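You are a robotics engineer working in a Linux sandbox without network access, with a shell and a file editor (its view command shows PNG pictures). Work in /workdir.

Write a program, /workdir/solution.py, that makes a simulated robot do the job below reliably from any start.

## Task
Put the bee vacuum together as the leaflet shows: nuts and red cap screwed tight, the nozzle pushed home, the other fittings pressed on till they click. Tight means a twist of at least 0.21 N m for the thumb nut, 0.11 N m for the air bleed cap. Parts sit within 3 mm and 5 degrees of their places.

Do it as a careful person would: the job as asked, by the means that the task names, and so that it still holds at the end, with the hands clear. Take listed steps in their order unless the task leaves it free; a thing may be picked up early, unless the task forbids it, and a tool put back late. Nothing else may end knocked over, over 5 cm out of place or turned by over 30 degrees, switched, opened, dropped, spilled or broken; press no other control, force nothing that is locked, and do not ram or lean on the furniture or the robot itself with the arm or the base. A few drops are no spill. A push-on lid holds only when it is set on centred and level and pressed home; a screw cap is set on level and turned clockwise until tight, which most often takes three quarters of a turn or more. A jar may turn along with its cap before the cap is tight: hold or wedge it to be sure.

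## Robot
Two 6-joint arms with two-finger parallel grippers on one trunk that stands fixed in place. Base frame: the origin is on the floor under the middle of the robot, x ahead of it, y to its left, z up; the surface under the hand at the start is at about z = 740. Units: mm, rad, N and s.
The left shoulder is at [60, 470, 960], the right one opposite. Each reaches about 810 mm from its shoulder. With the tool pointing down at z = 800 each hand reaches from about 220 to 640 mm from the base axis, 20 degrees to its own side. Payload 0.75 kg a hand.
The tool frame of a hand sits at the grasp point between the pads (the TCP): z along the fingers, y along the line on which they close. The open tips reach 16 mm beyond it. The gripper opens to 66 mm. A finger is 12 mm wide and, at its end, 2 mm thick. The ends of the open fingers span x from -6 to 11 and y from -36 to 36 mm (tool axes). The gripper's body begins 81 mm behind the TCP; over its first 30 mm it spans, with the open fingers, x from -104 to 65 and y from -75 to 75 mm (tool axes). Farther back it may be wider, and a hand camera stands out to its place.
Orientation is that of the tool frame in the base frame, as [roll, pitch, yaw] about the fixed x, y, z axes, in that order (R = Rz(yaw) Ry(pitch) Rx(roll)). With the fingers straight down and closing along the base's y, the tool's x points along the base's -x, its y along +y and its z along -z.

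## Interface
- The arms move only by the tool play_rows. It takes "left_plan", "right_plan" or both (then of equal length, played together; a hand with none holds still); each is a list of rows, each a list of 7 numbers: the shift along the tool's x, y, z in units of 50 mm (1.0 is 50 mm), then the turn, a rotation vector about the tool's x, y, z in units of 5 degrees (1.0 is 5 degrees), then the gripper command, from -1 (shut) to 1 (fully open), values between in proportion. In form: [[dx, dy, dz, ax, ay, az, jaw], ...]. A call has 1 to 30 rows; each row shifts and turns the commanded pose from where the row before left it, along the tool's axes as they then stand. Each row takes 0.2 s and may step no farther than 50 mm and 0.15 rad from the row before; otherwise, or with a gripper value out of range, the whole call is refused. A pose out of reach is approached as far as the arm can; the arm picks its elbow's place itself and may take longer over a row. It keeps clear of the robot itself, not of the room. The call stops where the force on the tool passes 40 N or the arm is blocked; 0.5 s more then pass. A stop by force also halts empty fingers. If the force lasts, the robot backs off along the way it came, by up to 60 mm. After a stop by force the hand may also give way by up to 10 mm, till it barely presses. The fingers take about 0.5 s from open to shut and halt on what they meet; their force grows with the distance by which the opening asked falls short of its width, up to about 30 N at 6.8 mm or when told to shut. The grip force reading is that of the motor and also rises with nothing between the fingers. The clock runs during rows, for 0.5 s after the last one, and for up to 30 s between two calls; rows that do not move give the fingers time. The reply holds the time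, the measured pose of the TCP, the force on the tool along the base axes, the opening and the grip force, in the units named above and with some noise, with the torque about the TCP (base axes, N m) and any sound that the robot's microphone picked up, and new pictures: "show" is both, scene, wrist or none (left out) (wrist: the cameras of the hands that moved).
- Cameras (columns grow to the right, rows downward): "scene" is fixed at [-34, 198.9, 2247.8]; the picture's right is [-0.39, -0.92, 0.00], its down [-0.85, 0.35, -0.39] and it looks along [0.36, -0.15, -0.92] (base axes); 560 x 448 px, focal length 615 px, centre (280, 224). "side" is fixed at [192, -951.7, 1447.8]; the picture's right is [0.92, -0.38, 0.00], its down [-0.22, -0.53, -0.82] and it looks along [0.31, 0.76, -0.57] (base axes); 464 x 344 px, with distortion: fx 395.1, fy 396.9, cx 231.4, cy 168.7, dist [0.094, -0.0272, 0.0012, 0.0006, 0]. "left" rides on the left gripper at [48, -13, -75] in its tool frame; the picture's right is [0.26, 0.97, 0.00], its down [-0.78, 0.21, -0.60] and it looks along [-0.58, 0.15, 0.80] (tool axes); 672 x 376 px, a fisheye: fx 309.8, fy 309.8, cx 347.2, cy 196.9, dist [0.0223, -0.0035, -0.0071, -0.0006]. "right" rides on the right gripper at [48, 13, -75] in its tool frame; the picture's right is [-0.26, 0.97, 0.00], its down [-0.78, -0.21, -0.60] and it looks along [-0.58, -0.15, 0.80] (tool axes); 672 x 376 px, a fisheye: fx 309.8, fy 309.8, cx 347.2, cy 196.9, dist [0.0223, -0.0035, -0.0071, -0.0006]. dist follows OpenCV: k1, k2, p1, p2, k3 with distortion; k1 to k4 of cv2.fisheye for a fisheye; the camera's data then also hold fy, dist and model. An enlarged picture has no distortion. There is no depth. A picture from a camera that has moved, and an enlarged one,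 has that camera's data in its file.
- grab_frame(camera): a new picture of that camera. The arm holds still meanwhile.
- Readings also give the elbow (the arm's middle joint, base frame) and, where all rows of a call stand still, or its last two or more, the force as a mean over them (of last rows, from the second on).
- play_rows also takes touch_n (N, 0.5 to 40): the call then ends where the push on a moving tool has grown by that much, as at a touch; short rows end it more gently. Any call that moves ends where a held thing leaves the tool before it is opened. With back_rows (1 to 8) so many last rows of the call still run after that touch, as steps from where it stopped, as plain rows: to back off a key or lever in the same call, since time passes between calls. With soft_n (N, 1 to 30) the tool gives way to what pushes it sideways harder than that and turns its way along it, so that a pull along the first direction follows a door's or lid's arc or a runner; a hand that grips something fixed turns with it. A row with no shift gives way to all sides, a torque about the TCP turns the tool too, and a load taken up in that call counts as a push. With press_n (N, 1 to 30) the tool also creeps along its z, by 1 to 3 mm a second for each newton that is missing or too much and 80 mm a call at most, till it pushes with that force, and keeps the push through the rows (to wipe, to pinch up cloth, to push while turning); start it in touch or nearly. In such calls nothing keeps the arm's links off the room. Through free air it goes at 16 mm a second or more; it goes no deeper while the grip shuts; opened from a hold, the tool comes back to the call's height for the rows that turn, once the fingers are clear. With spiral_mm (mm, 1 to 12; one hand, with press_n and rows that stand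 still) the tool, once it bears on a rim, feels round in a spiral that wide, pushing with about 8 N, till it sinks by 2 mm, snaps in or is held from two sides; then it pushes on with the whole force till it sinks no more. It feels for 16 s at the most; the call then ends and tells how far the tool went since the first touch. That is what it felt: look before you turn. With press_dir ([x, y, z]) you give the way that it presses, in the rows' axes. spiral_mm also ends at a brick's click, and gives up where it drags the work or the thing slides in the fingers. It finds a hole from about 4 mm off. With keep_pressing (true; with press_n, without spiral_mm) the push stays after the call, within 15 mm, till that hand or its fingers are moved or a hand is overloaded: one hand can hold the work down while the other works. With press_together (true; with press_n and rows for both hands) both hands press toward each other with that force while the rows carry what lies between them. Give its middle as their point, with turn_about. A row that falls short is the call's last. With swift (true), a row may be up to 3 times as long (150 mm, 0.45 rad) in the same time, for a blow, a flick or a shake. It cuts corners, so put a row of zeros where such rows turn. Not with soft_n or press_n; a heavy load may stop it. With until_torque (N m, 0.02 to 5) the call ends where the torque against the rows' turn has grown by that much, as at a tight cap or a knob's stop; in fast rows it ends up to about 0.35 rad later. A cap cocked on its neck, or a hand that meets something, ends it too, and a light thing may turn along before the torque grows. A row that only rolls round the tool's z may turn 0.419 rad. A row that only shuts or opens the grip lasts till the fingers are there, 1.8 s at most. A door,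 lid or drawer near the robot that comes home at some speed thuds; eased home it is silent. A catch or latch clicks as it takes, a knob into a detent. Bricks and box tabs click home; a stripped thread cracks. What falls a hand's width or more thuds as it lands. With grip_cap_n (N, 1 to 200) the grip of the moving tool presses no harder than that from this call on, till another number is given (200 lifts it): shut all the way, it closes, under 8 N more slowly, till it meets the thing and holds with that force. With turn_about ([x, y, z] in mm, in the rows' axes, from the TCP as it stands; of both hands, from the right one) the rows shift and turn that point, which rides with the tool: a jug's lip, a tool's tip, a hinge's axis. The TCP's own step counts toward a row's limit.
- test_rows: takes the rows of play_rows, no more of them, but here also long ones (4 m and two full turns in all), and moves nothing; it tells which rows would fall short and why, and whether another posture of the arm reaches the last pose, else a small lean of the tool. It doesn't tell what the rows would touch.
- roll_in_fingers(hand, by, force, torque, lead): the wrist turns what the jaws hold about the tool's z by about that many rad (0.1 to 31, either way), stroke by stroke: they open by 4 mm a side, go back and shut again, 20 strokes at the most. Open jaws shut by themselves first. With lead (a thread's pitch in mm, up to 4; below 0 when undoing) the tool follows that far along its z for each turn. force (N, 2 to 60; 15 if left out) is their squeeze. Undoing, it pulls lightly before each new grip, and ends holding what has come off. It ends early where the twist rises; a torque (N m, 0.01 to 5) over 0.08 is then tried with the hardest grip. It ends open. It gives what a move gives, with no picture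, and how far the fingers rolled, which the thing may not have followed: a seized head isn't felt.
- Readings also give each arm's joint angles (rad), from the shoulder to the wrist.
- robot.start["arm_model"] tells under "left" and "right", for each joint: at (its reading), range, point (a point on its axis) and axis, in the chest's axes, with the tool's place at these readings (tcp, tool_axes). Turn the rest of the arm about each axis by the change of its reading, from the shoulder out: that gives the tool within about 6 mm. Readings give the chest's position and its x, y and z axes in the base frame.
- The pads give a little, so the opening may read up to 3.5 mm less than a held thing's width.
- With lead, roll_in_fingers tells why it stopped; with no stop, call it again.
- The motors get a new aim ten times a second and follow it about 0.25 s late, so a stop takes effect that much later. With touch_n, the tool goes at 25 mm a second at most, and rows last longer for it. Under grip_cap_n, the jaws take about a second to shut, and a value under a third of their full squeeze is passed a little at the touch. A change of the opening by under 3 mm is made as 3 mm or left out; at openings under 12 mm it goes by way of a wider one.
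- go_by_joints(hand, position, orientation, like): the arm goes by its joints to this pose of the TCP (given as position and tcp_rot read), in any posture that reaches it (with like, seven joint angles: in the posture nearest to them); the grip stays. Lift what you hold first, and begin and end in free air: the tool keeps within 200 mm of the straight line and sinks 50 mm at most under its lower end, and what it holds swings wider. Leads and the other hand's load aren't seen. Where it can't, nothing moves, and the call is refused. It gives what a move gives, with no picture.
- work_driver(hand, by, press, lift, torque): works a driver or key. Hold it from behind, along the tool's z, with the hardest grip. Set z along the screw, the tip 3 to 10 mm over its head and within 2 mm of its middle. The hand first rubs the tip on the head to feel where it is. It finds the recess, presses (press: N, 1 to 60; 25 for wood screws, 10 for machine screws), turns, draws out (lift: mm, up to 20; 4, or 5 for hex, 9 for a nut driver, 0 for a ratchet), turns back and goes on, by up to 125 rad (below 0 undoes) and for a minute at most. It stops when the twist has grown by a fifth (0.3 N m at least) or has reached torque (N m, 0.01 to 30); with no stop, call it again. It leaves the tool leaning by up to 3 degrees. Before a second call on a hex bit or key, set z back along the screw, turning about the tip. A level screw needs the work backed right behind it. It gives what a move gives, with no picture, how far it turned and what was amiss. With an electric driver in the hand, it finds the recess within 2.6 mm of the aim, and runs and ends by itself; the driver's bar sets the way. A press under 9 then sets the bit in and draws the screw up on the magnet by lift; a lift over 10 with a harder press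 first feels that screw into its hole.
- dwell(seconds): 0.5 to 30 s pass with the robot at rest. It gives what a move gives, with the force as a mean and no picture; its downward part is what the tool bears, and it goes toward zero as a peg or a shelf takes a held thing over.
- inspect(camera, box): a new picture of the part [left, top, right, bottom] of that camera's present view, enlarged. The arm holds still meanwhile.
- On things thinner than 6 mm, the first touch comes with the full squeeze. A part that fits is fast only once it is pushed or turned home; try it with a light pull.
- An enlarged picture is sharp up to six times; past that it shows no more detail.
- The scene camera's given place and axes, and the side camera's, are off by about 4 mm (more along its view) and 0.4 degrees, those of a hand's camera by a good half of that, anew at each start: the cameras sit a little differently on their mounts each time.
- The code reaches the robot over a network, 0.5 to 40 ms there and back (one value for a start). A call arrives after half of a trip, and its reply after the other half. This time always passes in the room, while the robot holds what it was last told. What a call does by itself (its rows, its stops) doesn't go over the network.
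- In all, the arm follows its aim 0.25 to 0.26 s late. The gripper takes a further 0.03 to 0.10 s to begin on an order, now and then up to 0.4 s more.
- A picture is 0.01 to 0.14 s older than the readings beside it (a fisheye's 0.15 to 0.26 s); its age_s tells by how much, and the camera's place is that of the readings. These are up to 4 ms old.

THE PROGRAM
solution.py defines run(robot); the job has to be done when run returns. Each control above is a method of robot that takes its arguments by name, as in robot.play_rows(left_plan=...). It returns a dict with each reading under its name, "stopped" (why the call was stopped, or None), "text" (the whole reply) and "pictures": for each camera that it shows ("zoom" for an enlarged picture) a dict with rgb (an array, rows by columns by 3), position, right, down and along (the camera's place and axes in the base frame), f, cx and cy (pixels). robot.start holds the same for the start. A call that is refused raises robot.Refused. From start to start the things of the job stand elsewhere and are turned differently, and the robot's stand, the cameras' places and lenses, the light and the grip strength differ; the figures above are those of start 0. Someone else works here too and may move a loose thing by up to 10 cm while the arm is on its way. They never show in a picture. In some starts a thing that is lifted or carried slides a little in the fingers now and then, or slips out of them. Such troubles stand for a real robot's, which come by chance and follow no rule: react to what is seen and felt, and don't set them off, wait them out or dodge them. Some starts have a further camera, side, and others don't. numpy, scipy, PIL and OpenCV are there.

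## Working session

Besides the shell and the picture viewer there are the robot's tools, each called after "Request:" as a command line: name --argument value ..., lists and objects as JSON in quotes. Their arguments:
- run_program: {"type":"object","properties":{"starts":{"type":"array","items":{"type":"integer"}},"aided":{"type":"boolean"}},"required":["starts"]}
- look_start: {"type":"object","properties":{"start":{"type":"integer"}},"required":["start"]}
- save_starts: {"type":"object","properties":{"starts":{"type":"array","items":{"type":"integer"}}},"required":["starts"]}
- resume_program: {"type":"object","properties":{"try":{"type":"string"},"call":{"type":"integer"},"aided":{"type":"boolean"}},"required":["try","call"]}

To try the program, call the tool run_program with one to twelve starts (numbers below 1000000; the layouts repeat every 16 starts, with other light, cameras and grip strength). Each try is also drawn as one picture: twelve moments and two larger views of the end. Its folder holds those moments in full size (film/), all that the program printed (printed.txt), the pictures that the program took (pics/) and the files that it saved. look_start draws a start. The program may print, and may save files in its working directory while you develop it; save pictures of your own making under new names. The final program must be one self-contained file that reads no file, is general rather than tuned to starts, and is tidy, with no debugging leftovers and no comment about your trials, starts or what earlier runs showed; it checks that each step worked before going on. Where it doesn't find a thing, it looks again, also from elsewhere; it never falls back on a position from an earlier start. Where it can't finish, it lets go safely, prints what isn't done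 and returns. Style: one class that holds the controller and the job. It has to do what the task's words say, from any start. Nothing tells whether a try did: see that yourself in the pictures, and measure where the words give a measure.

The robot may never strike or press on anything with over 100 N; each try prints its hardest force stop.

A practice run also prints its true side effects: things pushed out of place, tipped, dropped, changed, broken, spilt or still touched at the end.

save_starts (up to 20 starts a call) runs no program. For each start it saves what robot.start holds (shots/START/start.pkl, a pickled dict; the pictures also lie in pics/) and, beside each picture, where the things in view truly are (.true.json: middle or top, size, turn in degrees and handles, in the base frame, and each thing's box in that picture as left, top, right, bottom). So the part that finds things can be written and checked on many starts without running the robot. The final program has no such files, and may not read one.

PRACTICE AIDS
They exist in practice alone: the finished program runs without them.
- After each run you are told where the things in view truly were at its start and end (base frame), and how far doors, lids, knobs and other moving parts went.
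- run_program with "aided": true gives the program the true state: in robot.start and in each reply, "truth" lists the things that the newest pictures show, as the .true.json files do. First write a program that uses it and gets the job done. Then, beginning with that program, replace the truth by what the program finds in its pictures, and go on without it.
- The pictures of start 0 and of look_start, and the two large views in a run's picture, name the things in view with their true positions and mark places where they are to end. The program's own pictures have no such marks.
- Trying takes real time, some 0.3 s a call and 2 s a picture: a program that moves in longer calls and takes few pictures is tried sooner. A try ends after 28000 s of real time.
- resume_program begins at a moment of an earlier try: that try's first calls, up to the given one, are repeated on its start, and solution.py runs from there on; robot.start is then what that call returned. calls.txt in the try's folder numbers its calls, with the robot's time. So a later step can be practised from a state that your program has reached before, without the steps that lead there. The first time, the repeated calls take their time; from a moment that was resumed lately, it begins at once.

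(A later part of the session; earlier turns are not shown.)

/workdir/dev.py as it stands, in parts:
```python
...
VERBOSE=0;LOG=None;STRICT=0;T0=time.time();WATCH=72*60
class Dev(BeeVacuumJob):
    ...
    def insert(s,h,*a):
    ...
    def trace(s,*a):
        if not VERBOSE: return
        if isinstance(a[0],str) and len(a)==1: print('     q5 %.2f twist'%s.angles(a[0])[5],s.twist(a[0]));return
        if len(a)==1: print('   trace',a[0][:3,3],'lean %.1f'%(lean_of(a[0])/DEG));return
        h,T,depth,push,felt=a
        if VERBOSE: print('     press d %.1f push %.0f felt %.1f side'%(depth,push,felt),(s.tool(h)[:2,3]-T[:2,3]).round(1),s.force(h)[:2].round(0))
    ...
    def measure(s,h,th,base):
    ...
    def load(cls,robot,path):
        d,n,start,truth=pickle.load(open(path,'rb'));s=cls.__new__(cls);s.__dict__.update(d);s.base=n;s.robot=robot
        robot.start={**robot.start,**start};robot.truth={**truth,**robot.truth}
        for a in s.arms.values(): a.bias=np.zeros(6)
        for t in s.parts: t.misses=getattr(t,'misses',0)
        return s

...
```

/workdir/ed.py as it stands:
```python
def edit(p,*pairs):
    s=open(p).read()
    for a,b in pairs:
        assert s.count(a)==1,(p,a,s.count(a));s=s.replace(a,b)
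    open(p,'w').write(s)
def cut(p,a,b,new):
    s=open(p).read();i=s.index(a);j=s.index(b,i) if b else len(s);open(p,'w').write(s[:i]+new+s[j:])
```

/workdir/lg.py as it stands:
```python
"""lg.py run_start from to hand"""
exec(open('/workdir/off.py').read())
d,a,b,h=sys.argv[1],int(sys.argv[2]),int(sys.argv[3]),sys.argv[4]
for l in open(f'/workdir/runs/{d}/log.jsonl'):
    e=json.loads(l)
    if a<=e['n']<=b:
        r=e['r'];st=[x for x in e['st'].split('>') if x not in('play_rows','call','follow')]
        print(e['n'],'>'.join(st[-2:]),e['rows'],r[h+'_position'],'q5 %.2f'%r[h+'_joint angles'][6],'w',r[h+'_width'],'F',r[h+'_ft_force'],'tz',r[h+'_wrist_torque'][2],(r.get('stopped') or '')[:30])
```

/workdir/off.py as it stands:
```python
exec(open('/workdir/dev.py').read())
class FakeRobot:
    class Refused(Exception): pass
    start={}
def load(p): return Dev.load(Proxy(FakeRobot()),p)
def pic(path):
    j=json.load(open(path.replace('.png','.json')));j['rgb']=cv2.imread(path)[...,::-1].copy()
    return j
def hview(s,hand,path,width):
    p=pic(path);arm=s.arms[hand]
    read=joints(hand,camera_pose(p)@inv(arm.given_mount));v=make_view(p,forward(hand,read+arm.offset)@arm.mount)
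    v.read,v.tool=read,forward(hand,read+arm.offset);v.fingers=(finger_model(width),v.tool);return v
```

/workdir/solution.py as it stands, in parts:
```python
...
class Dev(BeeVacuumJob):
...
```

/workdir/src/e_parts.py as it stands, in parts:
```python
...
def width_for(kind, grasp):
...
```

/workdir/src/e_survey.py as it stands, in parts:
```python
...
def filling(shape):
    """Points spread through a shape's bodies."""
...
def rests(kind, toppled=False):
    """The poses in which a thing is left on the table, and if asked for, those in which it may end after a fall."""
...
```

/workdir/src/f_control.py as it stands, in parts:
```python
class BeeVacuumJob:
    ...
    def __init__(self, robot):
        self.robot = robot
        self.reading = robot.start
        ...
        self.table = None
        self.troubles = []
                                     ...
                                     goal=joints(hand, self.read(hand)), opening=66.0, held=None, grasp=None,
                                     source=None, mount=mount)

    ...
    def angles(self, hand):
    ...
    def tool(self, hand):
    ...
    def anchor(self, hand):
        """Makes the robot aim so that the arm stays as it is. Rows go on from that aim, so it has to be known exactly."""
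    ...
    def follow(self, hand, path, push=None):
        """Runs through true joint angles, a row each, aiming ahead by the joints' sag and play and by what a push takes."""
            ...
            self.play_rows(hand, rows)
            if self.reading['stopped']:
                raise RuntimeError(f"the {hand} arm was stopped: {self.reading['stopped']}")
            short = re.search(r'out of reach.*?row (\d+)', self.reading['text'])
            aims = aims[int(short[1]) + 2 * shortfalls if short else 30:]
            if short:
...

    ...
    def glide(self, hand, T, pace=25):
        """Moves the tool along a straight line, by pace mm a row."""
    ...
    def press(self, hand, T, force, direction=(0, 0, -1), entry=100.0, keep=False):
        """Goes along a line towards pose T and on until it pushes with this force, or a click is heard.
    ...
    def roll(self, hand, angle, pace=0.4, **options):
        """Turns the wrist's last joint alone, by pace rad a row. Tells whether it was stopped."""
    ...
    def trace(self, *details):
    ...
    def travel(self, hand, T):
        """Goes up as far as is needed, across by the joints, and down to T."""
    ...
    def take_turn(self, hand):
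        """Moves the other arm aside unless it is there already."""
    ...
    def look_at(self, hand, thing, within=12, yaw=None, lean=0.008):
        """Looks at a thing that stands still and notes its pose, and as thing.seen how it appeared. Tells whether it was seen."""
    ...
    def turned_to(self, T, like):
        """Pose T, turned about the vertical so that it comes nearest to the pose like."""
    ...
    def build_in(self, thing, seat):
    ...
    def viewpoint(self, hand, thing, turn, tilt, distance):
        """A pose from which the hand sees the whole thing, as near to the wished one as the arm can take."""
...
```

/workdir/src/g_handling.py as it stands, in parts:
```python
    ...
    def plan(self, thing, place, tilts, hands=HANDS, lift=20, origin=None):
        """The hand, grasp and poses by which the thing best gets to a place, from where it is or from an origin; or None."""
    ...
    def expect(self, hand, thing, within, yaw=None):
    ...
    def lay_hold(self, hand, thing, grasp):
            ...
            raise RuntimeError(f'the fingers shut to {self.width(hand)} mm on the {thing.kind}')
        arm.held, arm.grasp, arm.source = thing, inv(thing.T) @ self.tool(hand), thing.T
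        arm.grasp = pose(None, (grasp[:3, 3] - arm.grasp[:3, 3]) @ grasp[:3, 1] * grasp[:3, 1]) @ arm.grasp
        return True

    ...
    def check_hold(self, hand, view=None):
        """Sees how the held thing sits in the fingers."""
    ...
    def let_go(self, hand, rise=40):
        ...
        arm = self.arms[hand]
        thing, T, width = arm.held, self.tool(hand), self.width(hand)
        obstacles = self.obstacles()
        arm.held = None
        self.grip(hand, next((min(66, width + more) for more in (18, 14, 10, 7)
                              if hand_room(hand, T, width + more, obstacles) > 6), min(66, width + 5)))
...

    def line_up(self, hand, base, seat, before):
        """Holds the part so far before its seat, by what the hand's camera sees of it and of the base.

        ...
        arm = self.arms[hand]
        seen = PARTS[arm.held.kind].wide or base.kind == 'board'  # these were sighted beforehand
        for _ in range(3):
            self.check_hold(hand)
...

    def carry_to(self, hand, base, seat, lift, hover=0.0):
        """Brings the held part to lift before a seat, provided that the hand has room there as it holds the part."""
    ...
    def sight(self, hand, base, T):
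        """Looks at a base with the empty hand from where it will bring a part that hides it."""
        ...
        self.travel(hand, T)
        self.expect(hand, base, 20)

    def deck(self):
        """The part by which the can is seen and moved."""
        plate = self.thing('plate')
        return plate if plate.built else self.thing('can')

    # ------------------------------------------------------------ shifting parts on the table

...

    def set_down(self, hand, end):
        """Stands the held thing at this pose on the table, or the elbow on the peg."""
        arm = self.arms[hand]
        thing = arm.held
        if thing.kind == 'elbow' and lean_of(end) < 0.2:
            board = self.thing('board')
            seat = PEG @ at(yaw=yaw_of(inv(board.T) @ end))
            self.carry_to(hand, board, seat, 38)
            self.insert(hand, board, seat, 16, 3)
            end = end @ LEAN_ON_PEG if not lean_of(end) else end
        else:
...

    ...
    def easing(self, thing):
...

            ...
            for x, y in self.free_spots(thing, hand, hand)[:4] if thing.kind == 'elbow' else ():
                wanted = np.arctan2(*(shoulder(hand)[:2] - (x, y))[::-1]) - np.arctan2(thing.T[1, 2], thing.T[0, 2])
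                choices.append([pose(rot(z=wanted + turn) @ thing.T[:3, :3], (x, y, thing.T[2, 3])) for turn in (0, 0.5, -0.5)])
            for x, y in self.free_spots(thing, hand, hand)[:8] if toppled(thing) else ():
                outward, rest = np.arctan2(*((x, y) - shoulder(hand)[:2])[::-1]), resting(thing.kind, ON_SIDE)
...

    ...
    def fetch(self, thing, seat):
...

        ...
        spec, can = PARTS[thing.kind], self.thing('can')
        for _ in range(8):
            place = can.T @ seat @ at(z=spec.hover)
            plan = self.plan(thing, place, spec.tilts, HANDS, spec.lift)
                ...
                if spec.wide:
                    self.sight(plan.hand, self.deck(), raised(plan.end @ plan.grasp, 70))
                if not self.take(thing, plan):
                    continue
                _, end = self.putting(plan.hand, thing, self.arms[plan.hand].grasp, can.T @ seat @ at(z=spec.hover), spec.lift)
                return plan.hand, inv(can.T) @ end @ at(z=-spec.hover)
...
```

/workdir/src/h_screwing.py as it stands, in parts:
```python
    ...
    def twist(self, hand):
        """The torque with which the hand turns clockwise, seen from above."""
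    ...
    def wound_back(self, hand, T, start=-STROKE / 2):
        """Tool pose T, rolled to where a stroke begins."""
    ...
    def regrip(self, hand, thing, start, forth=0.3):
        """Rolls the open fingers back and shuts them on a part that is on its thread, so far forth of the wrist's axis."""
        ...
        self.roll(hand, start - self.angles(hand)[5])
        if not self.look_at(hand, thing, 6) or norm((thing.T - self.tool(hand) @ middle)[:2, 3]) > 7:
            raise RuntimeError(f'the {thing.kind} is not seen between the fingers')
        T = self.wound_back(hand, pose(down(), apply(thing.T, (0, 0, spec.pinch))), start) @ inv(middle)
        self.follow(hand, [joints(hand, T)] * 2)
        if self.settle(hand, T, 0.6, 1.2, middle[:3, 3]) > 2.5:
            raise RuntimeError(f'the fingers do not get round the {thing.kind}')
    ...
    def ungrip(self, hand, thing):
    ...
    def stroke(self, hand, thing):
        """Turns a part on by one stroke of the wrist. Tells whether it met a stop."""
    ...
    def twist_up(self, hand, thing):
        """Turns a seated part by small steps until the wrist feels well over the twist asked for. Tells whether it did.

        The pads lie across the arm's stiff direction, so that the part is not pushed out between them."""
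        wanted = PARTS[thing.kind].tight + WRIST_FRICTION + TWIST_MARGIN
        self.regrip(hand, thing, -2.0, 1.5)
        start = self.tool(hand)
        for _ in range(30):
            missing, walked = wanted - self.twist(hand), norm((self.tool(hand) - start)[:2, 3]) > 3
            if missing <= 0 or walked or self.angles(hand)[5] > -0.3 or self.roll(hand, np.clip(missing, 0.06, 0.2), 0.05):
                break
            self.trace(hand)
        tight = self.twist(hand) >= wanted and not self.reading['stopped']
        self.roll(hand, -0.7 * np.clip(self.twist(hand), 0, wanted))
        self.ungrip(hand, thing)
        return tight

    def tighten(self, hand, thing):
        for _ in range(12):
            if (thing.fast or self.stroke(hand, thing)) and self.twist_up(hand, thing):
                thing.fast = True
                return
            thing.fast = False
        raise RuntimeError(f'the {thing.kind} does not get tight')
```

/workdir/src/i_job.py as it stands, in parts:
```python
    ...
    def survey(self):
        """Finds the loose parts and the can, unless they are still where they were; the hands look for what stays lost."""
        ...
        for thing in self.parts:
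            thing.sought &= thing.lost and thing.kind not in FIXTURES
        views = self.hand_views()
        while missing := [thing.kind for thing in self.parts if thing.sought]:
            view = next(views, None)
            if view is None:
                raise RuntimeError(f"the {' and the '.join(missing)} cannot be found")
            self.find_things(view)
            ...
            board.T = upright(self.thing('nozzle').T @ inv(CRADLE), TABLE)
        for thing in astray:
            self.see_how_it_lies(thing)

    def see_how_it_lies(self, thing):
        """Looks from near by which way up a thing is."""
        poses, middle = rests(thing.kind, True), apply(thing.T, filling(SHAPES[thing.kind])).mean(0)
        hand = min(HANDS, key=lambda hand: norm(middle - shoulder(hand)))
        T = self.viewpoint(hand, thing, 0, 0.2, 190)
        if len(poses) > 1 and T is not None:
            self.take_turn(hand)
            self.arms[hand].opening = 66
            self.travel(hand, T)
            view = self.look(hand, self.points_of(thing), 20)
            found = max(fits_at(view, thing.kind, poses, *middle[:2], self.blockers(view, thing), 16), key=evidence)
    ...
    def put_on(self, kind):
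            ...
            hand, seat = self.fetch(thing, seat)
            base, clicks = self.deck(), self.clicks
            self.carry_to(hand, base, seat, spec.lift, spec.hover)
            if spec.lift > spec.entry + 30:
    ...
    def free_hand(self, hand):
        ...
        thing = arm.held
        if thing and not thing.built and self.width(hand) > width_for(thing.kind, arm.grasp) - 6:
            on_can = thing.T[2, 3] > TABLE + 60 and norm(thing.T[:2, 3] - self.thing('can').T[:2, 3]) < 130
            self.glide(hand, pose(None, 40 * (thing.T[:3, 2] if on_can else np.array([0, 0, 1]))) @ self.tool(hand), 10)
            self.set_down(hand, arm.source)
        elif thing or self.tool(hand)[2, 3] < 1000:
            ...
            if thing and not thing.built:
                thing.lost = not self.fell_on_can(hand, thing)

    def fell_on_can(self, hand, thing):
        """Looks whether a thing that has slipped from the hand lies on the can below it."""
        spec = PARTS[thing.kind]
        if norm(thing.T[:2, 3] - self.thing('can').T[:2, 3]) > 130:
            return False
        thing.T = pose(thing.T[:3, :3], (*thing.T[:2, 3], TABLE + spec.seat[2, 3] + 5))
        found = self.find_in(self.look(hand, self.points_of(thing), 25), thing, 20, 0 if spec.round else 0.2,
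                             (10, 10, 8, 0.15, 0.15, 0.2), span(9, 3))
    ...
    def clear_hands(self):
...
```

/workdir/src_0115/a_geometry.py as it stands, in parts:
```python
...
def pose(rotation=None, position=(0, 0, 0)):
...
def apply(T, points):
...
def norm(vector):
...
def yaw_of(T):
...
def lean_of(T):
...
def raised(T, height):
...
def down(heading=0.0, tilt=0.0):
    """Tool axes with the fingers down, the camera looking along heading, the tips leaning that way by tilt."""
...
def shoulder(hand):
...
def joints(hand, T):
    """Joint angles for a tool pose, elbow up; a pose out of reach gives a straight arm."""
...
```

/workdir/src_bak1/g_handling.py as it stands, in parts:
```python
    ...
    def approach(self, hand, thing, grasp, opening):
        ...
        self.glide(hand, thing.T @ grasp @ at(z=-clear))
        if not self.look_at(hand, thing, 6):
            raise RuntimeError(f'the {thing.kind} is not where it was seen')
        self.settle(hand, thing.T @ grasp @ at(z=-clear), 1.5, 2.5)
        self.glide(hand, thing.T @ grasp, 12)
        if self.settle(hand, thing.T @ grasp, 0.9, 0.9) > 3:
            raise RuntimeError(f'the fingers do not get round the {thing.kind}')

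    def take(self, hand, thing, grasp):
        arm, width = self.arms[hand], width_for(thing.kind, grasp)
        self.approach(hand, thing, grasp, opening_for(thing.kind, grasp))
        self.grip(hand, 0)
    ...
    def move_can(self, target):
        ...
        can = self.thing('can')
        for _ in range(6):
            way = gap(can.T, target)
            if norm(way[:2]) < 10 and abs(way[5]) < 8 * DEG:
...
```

```bash
cd /workdir && python mont.py /tmp/m1.png 4 0.55 runs/077_start41/ov/11[4-9].jpg runs/077_start41/ov/12[0-1].jpg runs/077_start41/ov/12[6-7].jpg runs/077_start41/ov/131.jpg runs/077_start41/ov/140.jpg; python lg.py 077_start41 586 617 left | cut -c1-130;python lg.py 077_start41 636 648 left | cut -c1-130; python lg.py 077_start41 700 725 left | cut -c1-130
```

```text
586 regrip>roll 3 [294.5, 192.6, 895.2] q5 2.79 w 45.5 F [0.3, 0.1, 0.6] tz 0.03 
588 stroke>regrip 2 [294.8, 192.3, 892.7] q5 2.79 w 45.5 F [0.4, -0.1, 1.5] tz 0.01 
589 regrip>settle 1 [296.1, 191.0, 893.9] q5 2.79 w 45.5 F [-0.6, 1.3, 0.2] tz 0.01 
590 regrip>settle 1 [295.0, 189.6, 894.3] q5 2.79 w 45.5 F [-1.2, 2.1, 0.7] tz 0.01 
591 regrip>grip 3 [295.3, 189.4, 894.3] q5 2.81 w 26.2 F [-3.5, 3.6, 4.2] tz 0.02 
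592 stroke>roll 25 [296.2, 188.5, 894.3] q5 2.79 w 26.0 F [1.6, 0.4, 0.0] tz -0.07 stopped in row 2 (left hand): 
593 roll>anchor 0 [296.2, 188.6, 894.4] q5 2.80 w 26.0 F [2.4, -1.1, -1.7] tz 0.16 
594 ungrip>grip 3 [295.5, 187.9, 894.5] q5 2.78 w 42.9 F [0.5, -0.8, -0.3] tz 0.0 
595 regrip>roll 4 [295.8, 188.3, 894.5] q5 2.05 w 42.9 F [0.5, -0.6, -1.7] tz 0.01 
597 twist_up>regrip 2 [295.9, 191.1, 894.3] q5 2.03 w 42.9 F [1.6, -1.6, -0.4] tz 0.01 
598 regrip>settle 1 [295.6, 192.1, 893.6] q5 2.03 w 42.9 F [1.0, -0.9, 0.1] tz -0.02 
599 regrip>grip 3 [295.7, 192.8, 892.9] q5 2.04 w 26.8 F [2.4, -3.2, 2.0] tz -0.01 
600 twist_up>roll 7 [296.8, 194.0, 892.8] q5 1.83 w 27.1 F [4.6, -3.1, -0.1] tz 0.07 
601 twist_up>roll 7 [298.1, 195.0, 893.0] q5 1.63 w 26.0 F [3.7, -4.5, 0.7] tz -0.2 
602 twist_up>roll 3 [298.0, 194.9, 893.0] q5 1.62 w 26.0 F [4.9, -4.3, 0.5] tz -0.13 
603 ungrip>grip 3 [296.2, 194.8, 893.0] q5 1.62 w 42.9 F [1.2, -2.0, 0.3] tz 0.0 
604 regrip>roll 5 [294.6, 195.3, 893.1] q5 2.79 w 42.9 F [0.3, -0.6, -0.8] tz 0.02 
606 stroke>regrip 2 [293.6, 194.3, 893.2] q5 2.78 w 42.9 F [0.0, -0.5, -1.1] tz 0.01 
607 regrip>settle 1 [294.9, 191.1, 895.5] q5 2.78 w 42.9 F [-0.2, 0.3, -0.5] tz 0.0 
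608 regrip>settle 1 [294.4, 190.7, 893.9] q5 2.78 w 42.9 F [0.7, -0.2, 1.3] tz -0.02 
609 regrip>settle 1 [293.8, 192.6, 892.2] q5 2.78 w 42.9 F [-0.2, 0.5, 1.2] tz 0.01 
610 regrip>settle 1 [294.2, 192.1, 892.7] q5 2.78 w 42.9 F [-1.0, 0.7, -0.2] tz 0.06 
611 regrip>grip 3 [294.5, 192.0, 892.8] q5 2.80 w 26.2 F [-0.8, -0.3, 0.0] tz 0.16 
612 stroke>roll 25 [295.4, 190.4, 892.9] q5 2.75 w 25.7 F [3.3, -4.1, 0.4] tz -0.22 stopped in row 2 (left hand): 
613 roll>anchor 0 [295.3, 190.1, 893.0] q5 2.75 w 25.3 F [0.4, -1.9, 0.6] tz -0.1 
614 ungrip>grip 3 [295.4, 190.0, 893.1] q5 2.75 w 43.3 F [-0.7, 0.6, -0.6] tz -0.03 
615 regrip>roll 4 [295.9, 190.3, 893.2] q5 2.05 w 43.3 F [0.8, -0.1, -0.9] tz 0.02 
617 let_go>grip 3 [295.6, 189.6, 893.3] q5 2.04 w 61.4 F [-1.4, 0.2, -1.2] tz 0.04 
636 regrip>roll 3 [293.8, 194.4, 894.3] q5 2.79 w 45.3 F [-0.2, 0.0, 1.3] tz 0.0 
638 stroke>regrip 2 [293.4, 194.4, 891.8] q5 2.79 w 45.3 F [0.5, -0.9, 1.3] tz -0.03 
639 regrip>settle 1 [295.8, 196.9, 892.7] q5 2.79 w 45.3 F [2.5, -2.0, -1.2] tz -0.03 
640 regrip>settle 1 [292.9, 195.7, 892.8] q5 2.79 w 45.3 F [1.0, -0.9, -1.2] tz 0.0 
641 regrip>settle 1 [293.4, 196.1, 892.9] q5 2.78 w 45.3 F [-0.4, 0.2, -0.8] tz 0.02 
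642 regrip>grip 3 [293.7, 196.1, 893.3] q5 2.80 w 26.0 F [-0.8, 1.3, -0.4] tz 0.02 
643 stroke>roll 25 [292.9, 194.6, 893.6] q5 2.00 w 18.9 F [0.5, -3.3, 0.8] tz -0.1 stopped in row 6 (left hand): 
644 roll>anchor 0 [293.2, 194.5, 893.7] q5 2.02 w 17.4 F [2.6, -1.7, -0.1] tz 0.19 
645 ungrip>grip 3 [292.7, 193.8, 894.1] q5 2.01 w 43.3 F [0.3, -0.6, -0.6] tz 0.01 
646 regrip>roll 3 [292.5, 193.6, 894.2] q5 2.04 w 43.3 F [0.3, -0.7, 0.1] tz -0.01 
648 let_go>grip 3 [292.4, 193.7, 894.2] q5 2.04 w 61.4 F [0.5, 0.1, -0.2] tz 0.02 
700 twist_up>roll 3 [300.3, 209.5, 893.9] q5 2.01 w 26.0 F [2.0, -1.5, -0.9] tz 0.02 
701 ungrip>grip 3 [300.1, 209.1, 894.2] q5 2.02 w 44.0 F [0.9, -0.6, -1.6] tz -0.01 
702 regrip>roll 4 [300.1, 208.5, 894.6] q5 2.79 w 44.0 F [0.0, -1.2, -1.4] tz -0.05 
704 stroke>regrip 2 [301.3, 209.3, 894.8] q5 2.79 w 44.0 F [-2.2, 1.3, 0.1] tz 0.01 
705 regrip>settle 1 [301.0, 210.5, 893.6] q5 2.79 w 44.0 F [-0.1, -0.4, 1.3] tz -0.01 
706 regrip>grip 3 [300.9, 211.4, 892.6] q5 2.77 w 26.6 F [-0.8, -0.7, 2.9] tz -0.24 
707 stroke>roll 25 [301.8, 211.9, 892.7] q5 2.59 w 26.0 F [1.6, -0.4, -0.4] tz -0.25 stopped in row 3 (left hand): 
708 roll>anchor 0 [301.8, 211.9, 892.7] q5 2.59 w 26.0 F [-1.1, -1.6, -3.8] tz 0.05 
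709 ungrip>grip 3 [301.9, 211.9, 892.8] q5 2.59 w 43.8 F [-0.2, -0.6, 0.2] tz 0.0 
710 regrip>roll 4 [302.2, 211.7, 892.8] q5 2.04 w 43.8 F [-1.1, 1.2, 0.3] tz 0.06 
712 twist_up>regrip 2 [302.7, 212.7, 892.5] q5 2.03 w 43.8 F [0.7, -1.9, -1.0] tz -0.04 
713 regrip>settle 1 [302.4, 213.1, 892.8] q5 2.03 w 43.8 F [1.6, -2.6, -0.1] tz 0.05 
714 regrip>grip 3 [301.8, 213.7, 892.8] q5 2.03 w 26.0 F [1.4, -2.3, -0.3] tz -0.06 
715 twist_up>roll 7 [303.8, 215.6, 893.0] q5 1.86 w 26.0 F [2.7, -2.4, -0.2] tz 0.14 
716 twist_up>roll 7 [303.1, 214.8, 893.1] q5 1.66 w 26.8 F [1.0, -1.7, -0.3] tz 0.28 
717 twist_up>roll 4 [302.6, 214.7, 893.2] q5 1.58 w 26.6 F [1.1, -1.2, 0.2] tz 0.21 
718 twist_up>roll 5 [300.5, 213.9, 893.1] q5 1.42 w 25.5 F [-2.3, 0.2, 0.1] tz 0.06 
719 twist_up>roll 7 [301.8, 216.5, 893.2] q5 1.22 w 24.9 F [-2.0, 3.0, 0.3] tz 0.05 
720 twist_up>roll 7 [301.8, 218.8, 893.1] q5 1.00 w 22.7 F [-0.8, 4.0, 1.5] tz -0.26 
721 twist_up>roll 3 [300.9, 218.5, 893.5] q5 1.00 w 22.2 F [-2.1, 2.9, 2.5] tz -0.27 
722 ungrip>grip 3 [301.3, 217.8, 893.4] q5 1.01 w 43.1 F [-0.1, 0.6, -1.2] tz 0.0 
723 regrip>roll 7 [301.9, 211.9, 894.8] q5 2.78 w 43.3 F [3.4, -5.7, 0.4] tz -0.18 
725 let_go>grip 3 [301.9, 214.4, 895.0] q5 2.80 w 61.4 F [-0.9, 0.0, 0.1] tz -0.03 
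```

View /tmp/m1.png

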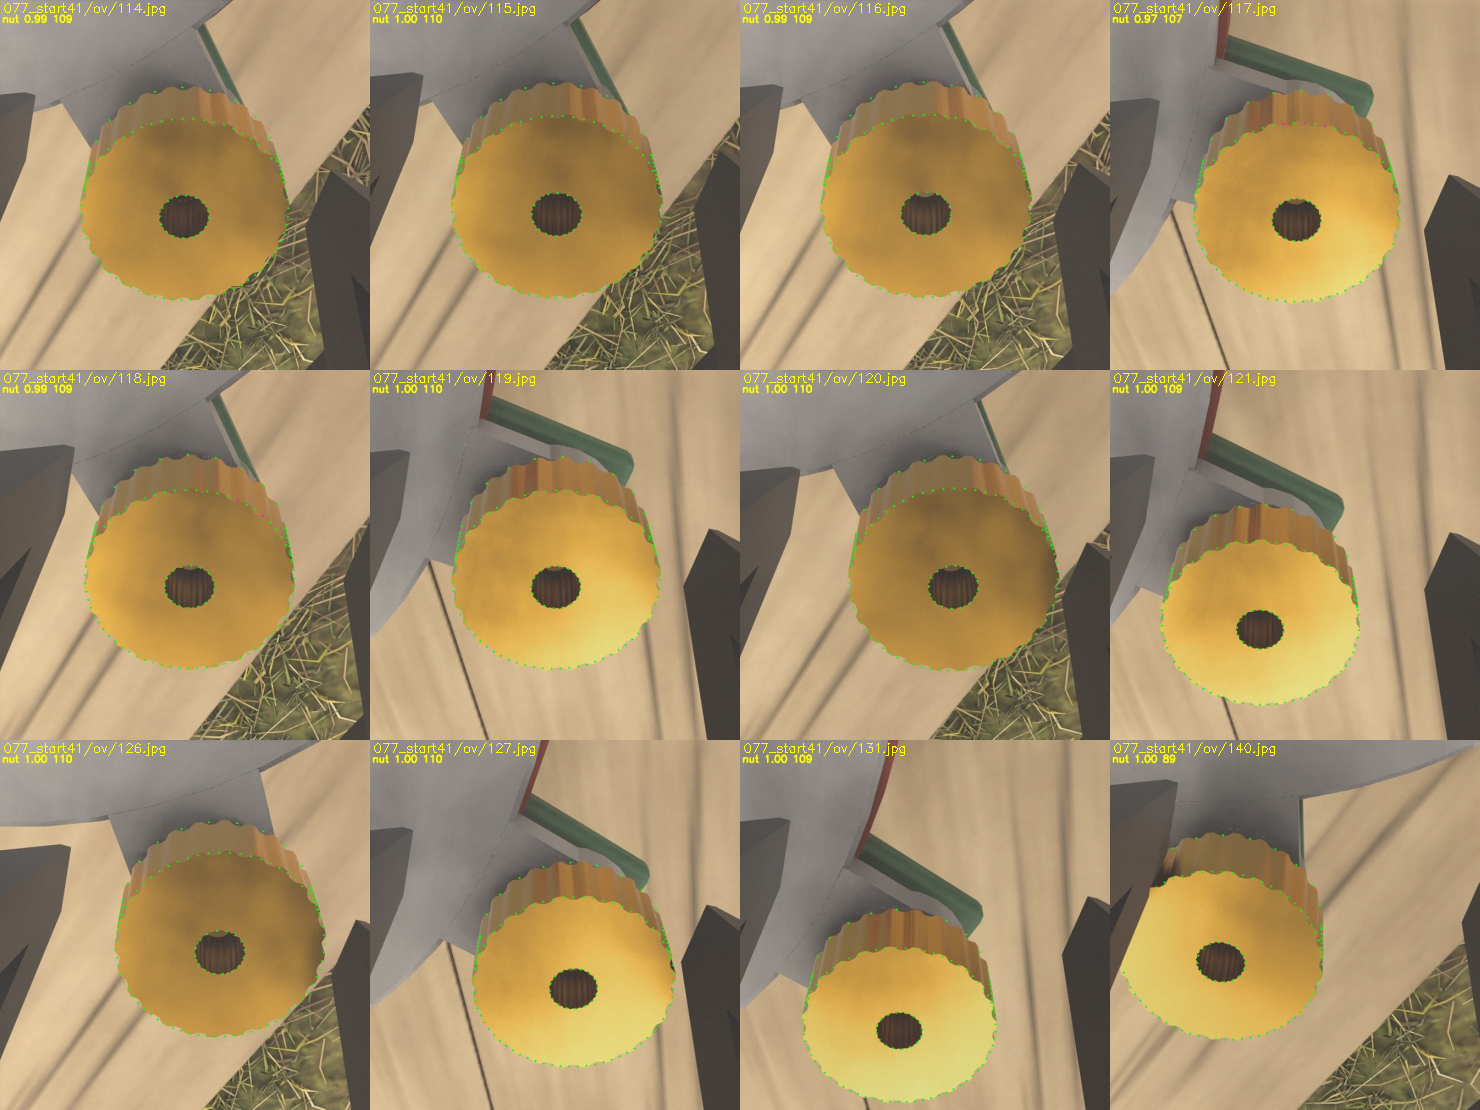

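```bash
cd /workdir && cp -r src src_0310 && grep -n "def on_table" -A4 src/*.py && python - <<'E'
from ed import edit
edit('src/f_control.py',
("""                                     source=None, mount=mount)""","""                                     source=None, slipped=False, mount=mount)"""),
("""        if self.reading['stopped']:
            self.anchor(hand)
        if arm.held:""","""        if self.reading['stopped']:
            arm.slipped |= 'left the tool' in self.reading['stopped']
            self.anchor(hand)
        if arm.held:"""))
edit('src/g_handling.py',
("""        arm.held, arm.grasp, arm.source = thing, inv(thing.T) @ self.tool(hand), thing.T
""","""        arm.held, arm.grasp, arm.source, arm.slipped = thing, inv(thing.T) @ self.tool(hand), thing.T, False
"""),
("""        thing, T, width = arm.held, self.tool(hand), self.width(hand)
        obstacles = self.obstacles()
        arm.held = None
""","""        T, obstacles = self.tool(hand), self.obstacles()
        width = max(self.width(hand), width_for(arm.held.kind, arm.grasp) if arm.held else 0)
        arm.held = None
"""),
("""        self.expect(hand, base, 20)

""","""        self.expect(hand, base, 20)

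    def note_play(self, hand, thing):
        \"\"\"Sees just where in the can a part stands that has play there.\"\"\"
        found = self.measure(hand, thing, self.deck())
        self.build_in(thing, thing.seat if found is None else pose(thing.seat[:3, :3], found[:3, 3]))

"""),
("""    def set_down(self, hand, end):
        \"\"\"Stands the held thing at this pose on the table, or the elbow on the peg.\"\"\"
        arm = self.arms[hand]
        thing = arm.held
        if thing.kind == 'elbow' and lean_of(end) < 0.2:
            board = self.thing('board')
            seat = PEG @ at(yaw=yaw_of(inv(board.T) @ end))
            self.carry_to(hand, board, seat, 38)
            self.insert(hand, board, seat, 16, 3)
""","""    def put_over_peg(self, hand, end):
        \"\"\"Lowers the held elbow over the board's peg, feeling round until it is down.\"\"\"
        arm, board = self.arms[hand], self.thing('board')
        seat = PEG @ at(yaw=yaw_of(inv(board.T) @ end))
        self.carry_to(hand, board, seat, 38)
        for aside in FEELING_ROUND:
            place = self.line_up(hand, board, seat @ at(*aside), 19)
            short = self.press(hand, place @ arm.grasp, 3)
            self.check_hold(hand)
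            self.trace(inv(place) @ arm.held.T)
            if short < 4.5 and gap(place, arm.held.T)[2] < 6:
                return
            self.glide(hand, place @ at(z=24) @ arm.grasp, 8)
        raise RuntimeError('the elbow does not go over the peg')

    def set_down(self, hand, end):
        \"\"\"Stands the held thing at this pose on the table, or the elbow on the peg.\"\"\"
        arm = self.arms[hand]
        thing = arm.held
        if thing.kind == 'elbow' and lean_of(end) < 0.2:
            self.put_over_peg(hand, end)
"""),
("""                wanted = np.arctan2(*(shoulder(hand)[:2] - (x, y))[::-1]) - np.arctan2(thing.T[1, 2], thing.T[0, 2])
                choices.append([pose(rot(z=wanted + turn) @ thing.T[:3, :3], (x, y, thing.T[2, 3])) for turn in (0, 0.5, -0.5)])
""","""                rest = max(rests('elbow')[:-1], key=lambda rest: rest[2, :3] @ thing.T[2, :3])
                inward = np.arctan2(*(shoulder(hand)[:2] - (x, y))[::-1]) - np.arctan2(rest[1, 2], rest[0, 2])
                choices.append([at(x, y, TABLE, inward + turn) @ rest for turn in (0, 0.5, -0.5)])
"""),
("""        for _ in range(8):
            place = can.T @ seat @ at(z=spec.hover)""","""        for _ in range(6):
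            place = can.T @ seat @ at(z=spec.hover)"""),
("""                    self.sight(plan.hand, self.deck(), raised(plan.end @ plan.grasp, 70))
""","""                    self.sight(plan.hand, self.deck(), raised(plan.end @ plan.grasp, 70))
                if thing.kind == 'ring':  # it will be laid by the cage top, which is seen through it
                    self.note_play(plan.hand, self.thing('cage top'))
"""))
edit('src/i_job.py',
("""            thing.sought &= thing.lost and thing.kind not in FIXTURES
""","""            thing.sought &= thing.lost and thing.kind not in FIXTURES
        for thing in astray:
            if thing.sought and self.over_can(thing) and (hand := self.go_near(thing, 240)):
                self.look_at(hand, self.deck())
                thing.sought = thing.lost = not self.fell_on_can(hand, thing)
"""),
("""        for thing in astray:
            self.see_how_it_lies(thing)

    def see_how_it_lies(self, thing):
        \"\"\"Looks from near by which way up a thing is.\"\"\"
        poses, middle = rests(thing.kind, True), apply(thing.T, filling(SHAPES[thing.kind])).mean(0)
        hand = min(HANDS, key=lambda hand: norm(middle - shoulder(hand)))
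        T = self.viewpoint(hand, thing, 0, 0.2, 190)
        if len(poses) > 1 and T is not None:
            self.take_turn(hand)
            self.arms[hand].opening = 66
            self.travel(hand, T)
""","""        for thing in filter(on_table, astray):
            self.see_how_it_lies(thing)

    def go_near(self, thing, distance):
        \"\"\"Brings the nearer hand to where it sees a thing well. Returns that hand, or None.\"\"\"
        hand = min(HANDS, key=lambda hand: norm(thing.T[:3, 3] - shoulder(hand)))
        T = self.viewpoint(hand, thing, 0, 0.2, distance)
        if T is None:
            return None
        self.take_turn(hand)
        self.arms[hand].opening = 66
        self.travel(hand, T)
        return hand

    def see_how_it_lies(self, thing):
        \"\"\"Looks from near by which way up a thing is.\"\"\"
        poses, middle = rests(thing.kind, True), apply(thing.T, filling(SHAPES[thing.kind])).mean(0)
        if len(poses) > 1 and (hand := self.go_near(thing, 190)):
"""),
("""            base, clicks = self.deck(), self.clicks
""","""            base, clicks = self.thing('cage top') if kind == 'ring' else self.deck(), self.clicks
"""),
("""        if thing and not thing.built and self.width(hand) > width_for(thing.kind, arm.grasp) - 6:
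            on_can = thing.T[2, 3] > TABLE + 60 and norm(thing.T[:2, 3] - self.thing('can').T[:2, 3]) < 130
            self.glide(hand, pose(None, 40 * (thing.T[:3, 2] if on_can else np.array([0, 0, 1]))) @ self.tool(hand), 10)
""","""        if thing and not thing.built and not arm.slipped and self.width(hand) > width_for(thing.kind, arm.grasp) - 6:
            way = thing.T[:3, 2] if self.over_can(thing) else np.array([0, 0, 1])
            self.glide(hand, pose(None, 40 * way) @ self.tool(hand), 10)
"""),
("""                thing.lost = not self.fell_on_can(hand, thing)

    def fell_on_can(self, hand, thing):
        \"\"\"Looks whether a thing that has slipped from the hand lies on the can below it.\"\"\"
        spec = PARTS[thing.kind]
        if norm(thing.T[:2, 3] - self.thing('can').T[:2, 3]) > 130:
            return False
        thing.T = pose(thing.T[:3, :3], (*thing.T[:2, 3], TABLE + spec.seat[2, 3] + 5))
""","""                thing.lost = not (self.over_can(thing) and self.fell_on_can(hand, thing))

    def over_can(self, thing):
        return norm(thing.T[:2, 3] - self.thing('can').T[:2, 3]) < (130 if thing.T[2, 3] > TABLE + 60 else 40)

    def fell_on_can(self, hand, thing):
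        \"\"\"Looks whether a thing that was last seen over the can lies on it.\"\"\"
        spec = PARTS[thing.kind]
        thing.T = pose(self.turned_to(spec.seat, thing.T)[:3, :3], (*thing.T[:2, 3], TABLE + spec.seat[2, 3] + 5))
"""))
edit('src/h_screwing.py',
("""        if not self.look_at(hand, thing, 6) or norm((thing.T - self.tool(hand) @ middle)[:2, 3]) > 7:
            raise RuntimeError(f'the {thing.kind} is not seen between the fingers')
        T = self.wound_back(hand, pose(down(), apply(thing.T, (0, 0, spec.pinch))), start) @ inv(middle)
        self.follow(hand, [joints(hand, T)] * 2)
""","""        if not self.look_at(hand, thing, 6):
            raise RuntimeError(f'the {thing.kind} is not seen between the fingers')
        T = self.wound_back(hand, pose(down(), apply(thing.T, (0, 0, spec.pinch))), start) @ inv(middle)
        if norm((T - self.tool(hand))[:2, 3]) > 7:  # the can has been pushed aside
            self.glide(hand, raised(self.tool(hand), 24), 12)
            self.look_at(hand, self.thing('plate'), 12)
            self.glide(hand, raised(T, 24), 12)
            self.glide(hand, T, 10)
        self.follow(hand, [joints(hand, T)] * 2)
"""),
("""        \"\"\"Turns a seated part by small steps until the wrist feels well over the twist asked for. Tells whether it did.

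        The pads lie across the arm's stiff direction, so that the part is not pushed out between them.\"\"\"
        wanted = PARTS[thing.kind].tight + WRIST_FRICTION + TWIST_MARGIN
        self.regrip(hand, thing, -2.0, 1.5)
        start = self.tool(hand)
        for _ in range(30):
            missing, walked = wanted - self.twist(hand), norm((self.tool(hand) - start)[:2, 3]) > 3
            if missing <= 0 or walked or self.angles(hand)[5] > -0.3 or self.roll(hand, np.clip(missing, 0.06, 0.2), 0.05):
                break
            self.trace(hand)
        tight = self.twist(hand) >= wanted and not self.reading['stopped']
        self.roll(hand, -0.7 * np.clip(self.twist(hand), 0, wanted))
        self.ungrip(hand, thing)
        return tight

    def tighten(self, hand, thing):
        for _ in range(12):
            if (thing.fast or self.stroke(hand, thing)) and self.twist_up(hand, thing):
                thing.fast = True
                return
            thing.fast = False
""","""        \"\"\"Turns a seated part by small steps until the wrist feels well over the twist asked for, and notes if it did.

        The pads lie across the arm's stiff direction, so that the part is not pushed out between them.
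        Tells whether the part went stiffly.\"\"\"
        wanted, most = PARTS[thing.kind].tight + WRIST_FRICTION + TWIST_MARGIN, 0.0
        self.regrip(hand, thing, -2.0, 1.5)
        start = self.tool(hand)
        for _ in range(30):
            missing, walked = wanted - self.twist(hand), norm((self.tool(hand) - start)[:2, 3]) > 3
            if missing <= 0 or walked or self.angles(hand)[5] > -0.3 or self.roll(hand, np.clip(missing, 0.06, 0.2), 0.05):
                break
            most = max(most, self.twist(hand))
            self.trace(hand)
        thing.fast = self.twist(hand) >= wanted and not self.reading['stopped']
        self.roll(hand, -0.7 * np.clip(self.twist(hand), 0, wanted))
        self.ungrip(hand, thing)
        return walked or most > SEATING_TWIST + WRIST_FRICTION

    def tighten(self, hand, thing):
        seated = thing.fast
        for _ in range(14):
            if seated or self.stroke(hand, thing):
                seated = self.twist_up(hand, thing)
                if thing.fast:
                    return
"""))
edit('dev.py',("for a in s.arms.values(): a.bias=np.zeros(6)","for a in s.arms.values(): a.bias=np.zeros(6);a.slipped=getattr(a,'slipped',False)"),
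("        if not VERBOSE: return\n        if isinstance(a[0],str)","        if not VERBOSE and not (len(a)==1 and not isinstance(a[0],str)): return\n        if isinstance(a[0],str)"))
E
cat mk.sh
```

```text
src/d_space.py:52:def on_table(thing):
src/d_space.py-53-    return not thing.built and apply(thing.T, SHAPES[thing.kind].points)[:, 2].min() < TABLE + 15
src/d_space.py-54-
src/d_space.py-55-
src/d_space.py-56-def above_table(kind, T):
# mk.sh final | dev "extra python" "main args"
cd /workdir
if [ "$1" = final ]; then cat src/*.py | python -c "
import sys,re
s=sys.stdin.read()
s=s.replace('    def trace(self, *details):\n        pass\n\n','');s=re.sub(r' *self\.trace\(.*\)\n','',s);print(s,end='')" > solution.py
else printf "exec(open('/workdir/dev.py').read())\n$2\ndef run(robot): main(robot,$3)\n" > solution.py; fi
if [ "$1" = solo ]; then python - <<'PY'
import glob
src=''.join(open(f).read() for f in sorted(glob.glob('/workdir/src/*.py')))
d=open('/workdir/dev.py').read().replace("SRC=''.join(open(f).read() for f in sorted(glob.glob('/workdir/src/*.py')))","SRC="+repr(src))
open('/workdir/solution.py','w').write(d+"\ndef run(robot): main(robot)\n")
PY
fi
```

```bash
cd /workdir && python - <<'E'
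from ed import edit
edit('src/g_handling.py',
("""width_for(arm.held.kind, arm.grasp) if arm.held else 0)""","""width_for(arm.held.kind, arm.grasp) if arm.held and not arm.slipped else 0)"""))
E
cat > /tmp/first.py <<'E'
_assemble=Dev.assemble
def assemble(s):
    for h in HANDS: s.anchor(h)
    s.clear_hands();s.survey();_assemble(s)
Dev.assemble=assemble
E
bash mk.sh dev "STRICT=0;VERBOSE=0;exec(open('/tmp/first.py').read())" "'/workdir/runs/077_start32/ck_err203.pkl',4"; cat solution.py
```

```text
exec(open('/workdir/dev.py').read())
STRICT=0;VERBOSE=0;exec(open('/tmp/first.py').read())
def run(robot): main(robot,'/workdir/runs/077_start32/ck_err203.pkl',4)
```

Request:
resume_program --try "077_start32" --call 203

```text
start 32: the program ran to its end; ended at 619 s after 225 calls; force stops 0; side effects: none; picture: runs/078_start32/film.png
truly, at the start (base frame, mm): vacuum can middle [457.0, -60.0, 808.0], turned -169.0 degrees; mesh catch cage middle [682.0, 127.0, 790.0], turned 149.0 degrees; seal ring middle [367.0, 169.0, 744.0], turned -90.0 degrees; vacuum top plate middle [383.0, -322.0, 753.0], turned -87.0 degrees; fan filter middle [457.0, 312.0, 749.0], turned 53.0 degrees; suction nozzle middle [450.0, -484.0, 765.0], turned -90.0 degrees; catch cage top middle [644.0, 307.0, 751.0], turned 71.0 degrees; thumb nut middle [388.0, 314.0, 748.0], turned 174.0 degrees; thumb nut middle [397.0, 400.0, 748.0], turned 158.0 degrees; thumb nut middle [439.0, 467.0, 748.0], turned 8.0 degrees; air bleed cap middle [302.0, 358.0, 748.0], turned 124.0 degrees; fan motor middle [556.0, -244.0, 777.0], turned -42.0 degrees; exhaust muffler middle [572.0, -363.0, 753.0], turned -143.0 degrees; battery pack middle [627.0, 3.0, 765.0],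 turned 91.0 degrees; inlet elbow middle [656.0, -545.0, 761.0], turned -68.0 degrees
truly, at the end (base frame, mm): vacuum can middle [443.0, -95.0, 808.0], turned -169.0 degrees; mesh catch cage middle [441.0, -82.0, 796.0], turned -168.0 degrees; seal ring middle [441.0, -81.0, 859.0], turned 39.0 degrees; vacuum top plate middle [383.0, -322.0, 753.0], turned -87.0 degrees; fan filter middle [457.0, 312.0, 749.0], turned 53.0 degrees; suction nozzle middle [450.0, -484.0, 765.0], turned -90.0 degrees; catch cage top middle [441.0, -82.0, 851.0], turned 37.0 degrees; thumb nut middle [388.0, 314.0, 748.0], turned 174.0 degrees; thumb nut middle [397.0, 400.0, 748.0], turned 158.0 degrees; thumb nut middle [439.0, 467.0, 748.0], turned 8.0 degrees; air bleed cap middle [302.0, 358.0, 748.0], turned 124.0 degrees; fan motor middle [556.0, -244.0, 777.0], turned -42.0 degrees; exhaust muffler middle [572.0, -363.0, 753.0], turned -143.0 degrees; battery pack middle [627.0, 3.0, 765.0], turned 91.0 degrees; inlet elbow middle [656.0, -545.0, 761.0], turned -68.0 degrees
# 4 ring: call 222 clock 384 cpu 2 ov0
   measured cage top (array([ 0.37, -0.05, 98.6 ]), 'lean 0.1')
 take ring right at [449. -44. 851.] lean 4 tilt 4 merit 4.9 call 227
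   width 9.0 grasp off [-2.1 -0.5  1.2  3.1  3.5 -0.3]
   inserted, short 3.1 clicks 1
   measured ring (array([ -0.56,  -2.5 , 117.4 ]), 'lean 3.5')
!! call 360 ov25 put_on the ring does not sit in its seat
Trying again, since the ring does not sit in its seat.
# 4 ring: call 374 clock 542 cpu 17 ov25
   measured cage top (array([-0.59, -0.14, 99.61]), 'lean 0.2')
 take ring right at [452. -45. 858.] lean 4 tilt 4 merit 5.2 call 379
   width 6.7 grasp off [ 0.1  0.  -0.1 -0.4 -0.1  0.3]
   inserted, short -0.5 clicks 1
   measured ring (array([ -0.84,  -0.69, 114.34]), 'lean 0.1')
The bee vacuum is put together.
end: call 428 clock 619.3 cpu 19
```

```bash
cd /workdir && python mont.py /tmp/m1.png 5 0.42 runs/078_start32/ov/00[0-9].jpg runs/078_start32/ov/02[1-9].jpg runs/078_start32/ov/03[0-5].jpg
```

```text
(no output)
```

View /tmp/m1.png

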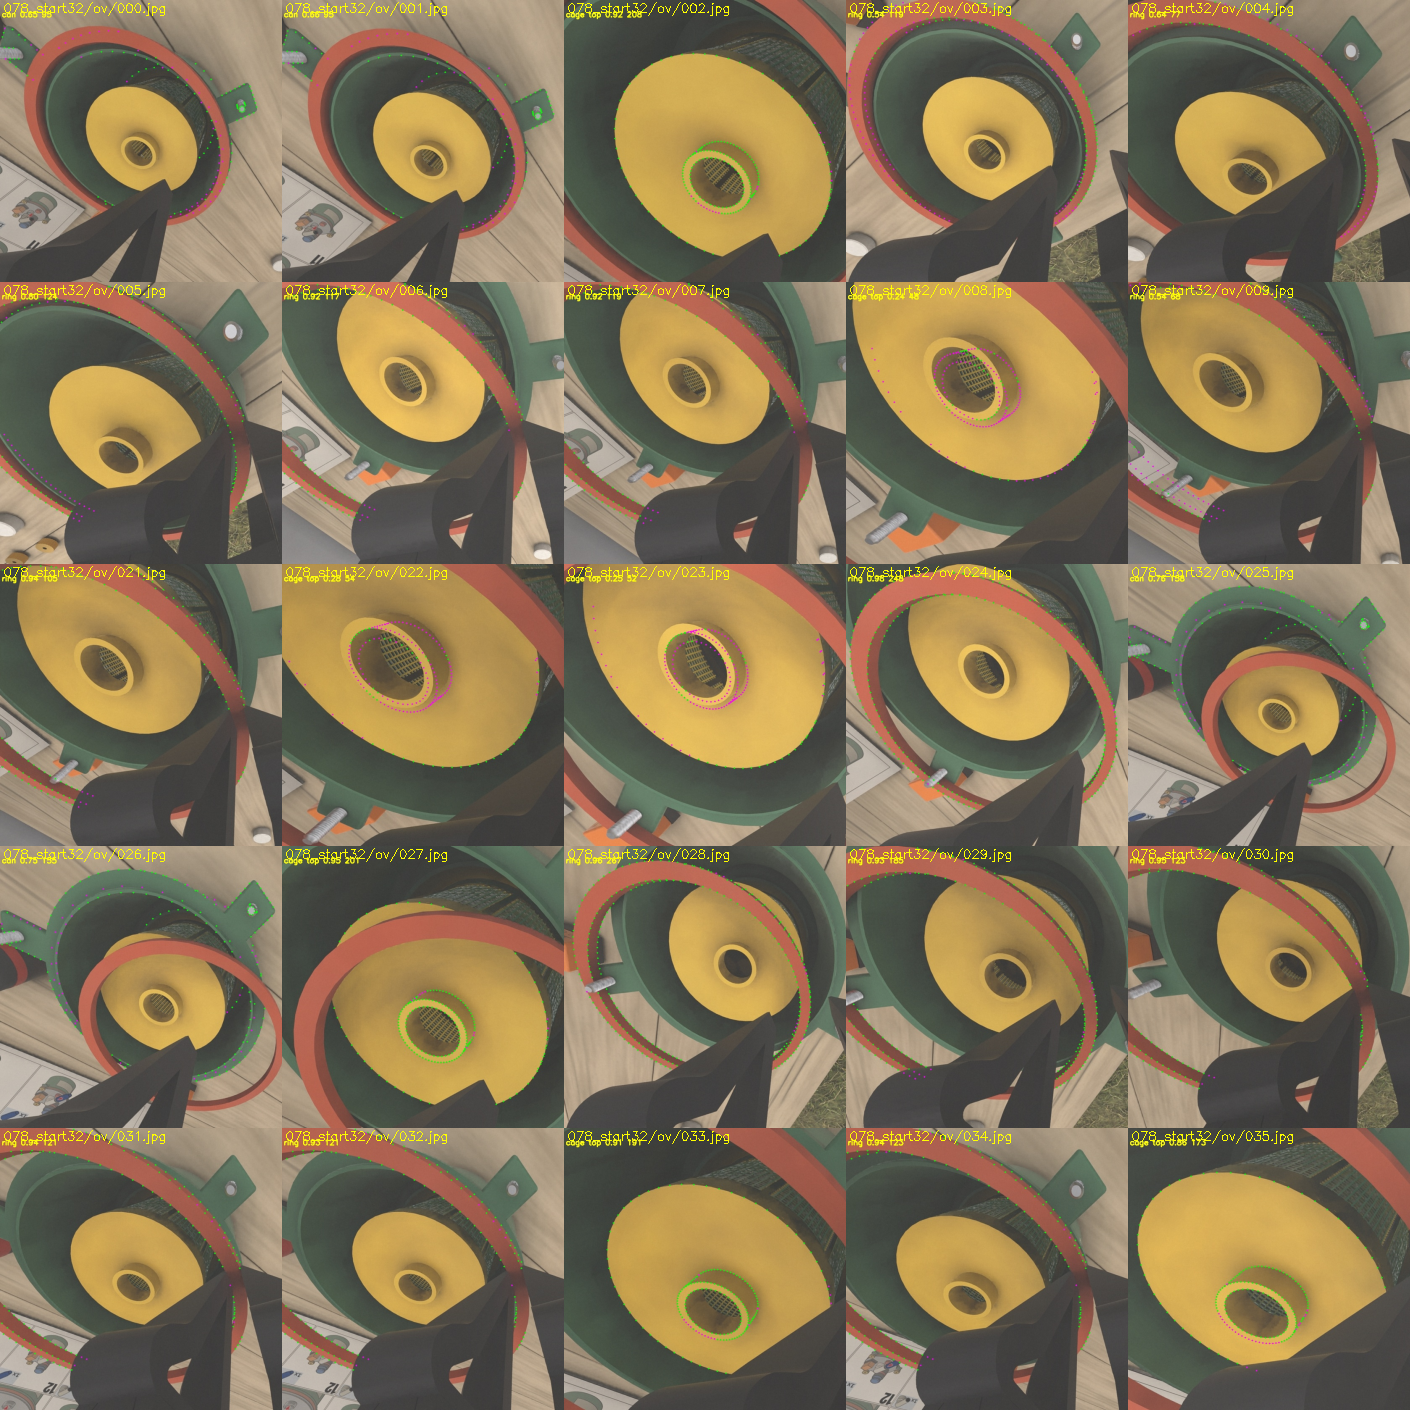

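```bash
cd /workdir && ls -l --time-style=full-iso runs/078_start32/ runs/078_start32/ov | awk '{print $7,$9}' | sed -n '1,16p;$p'; python - <<'E'
from ed import edit
edit('src/g_handling.py',
("""        seen = PARTS[arm.held.kind].wide or base.kind == 'board'  # these were sighted beforehand
""","""        seen = base.kind == 'board' or (PARTS[arm.held.kind].wide and base is self.deck())  # sighted beforehand
"""))
E
```

```text
 
 
00:00:00.000000000 calls.txt
03:18:35.816458565 ck_05.pkl
03:16:17.225383336 ck_err360.pkl
03:19:31.272370609 film
00:00:00.000000000 film.png
03:18:42.880968124 log.jsonl
03:18:35.808368582 ov
03:18:35.745649299 pics
03:18:42.880968124 printed.txt
03:04:20.858989384 solution.py
 
 
 
03:11:49.670737913 000.jpg
03:18:35.814419465 039.jpg
```

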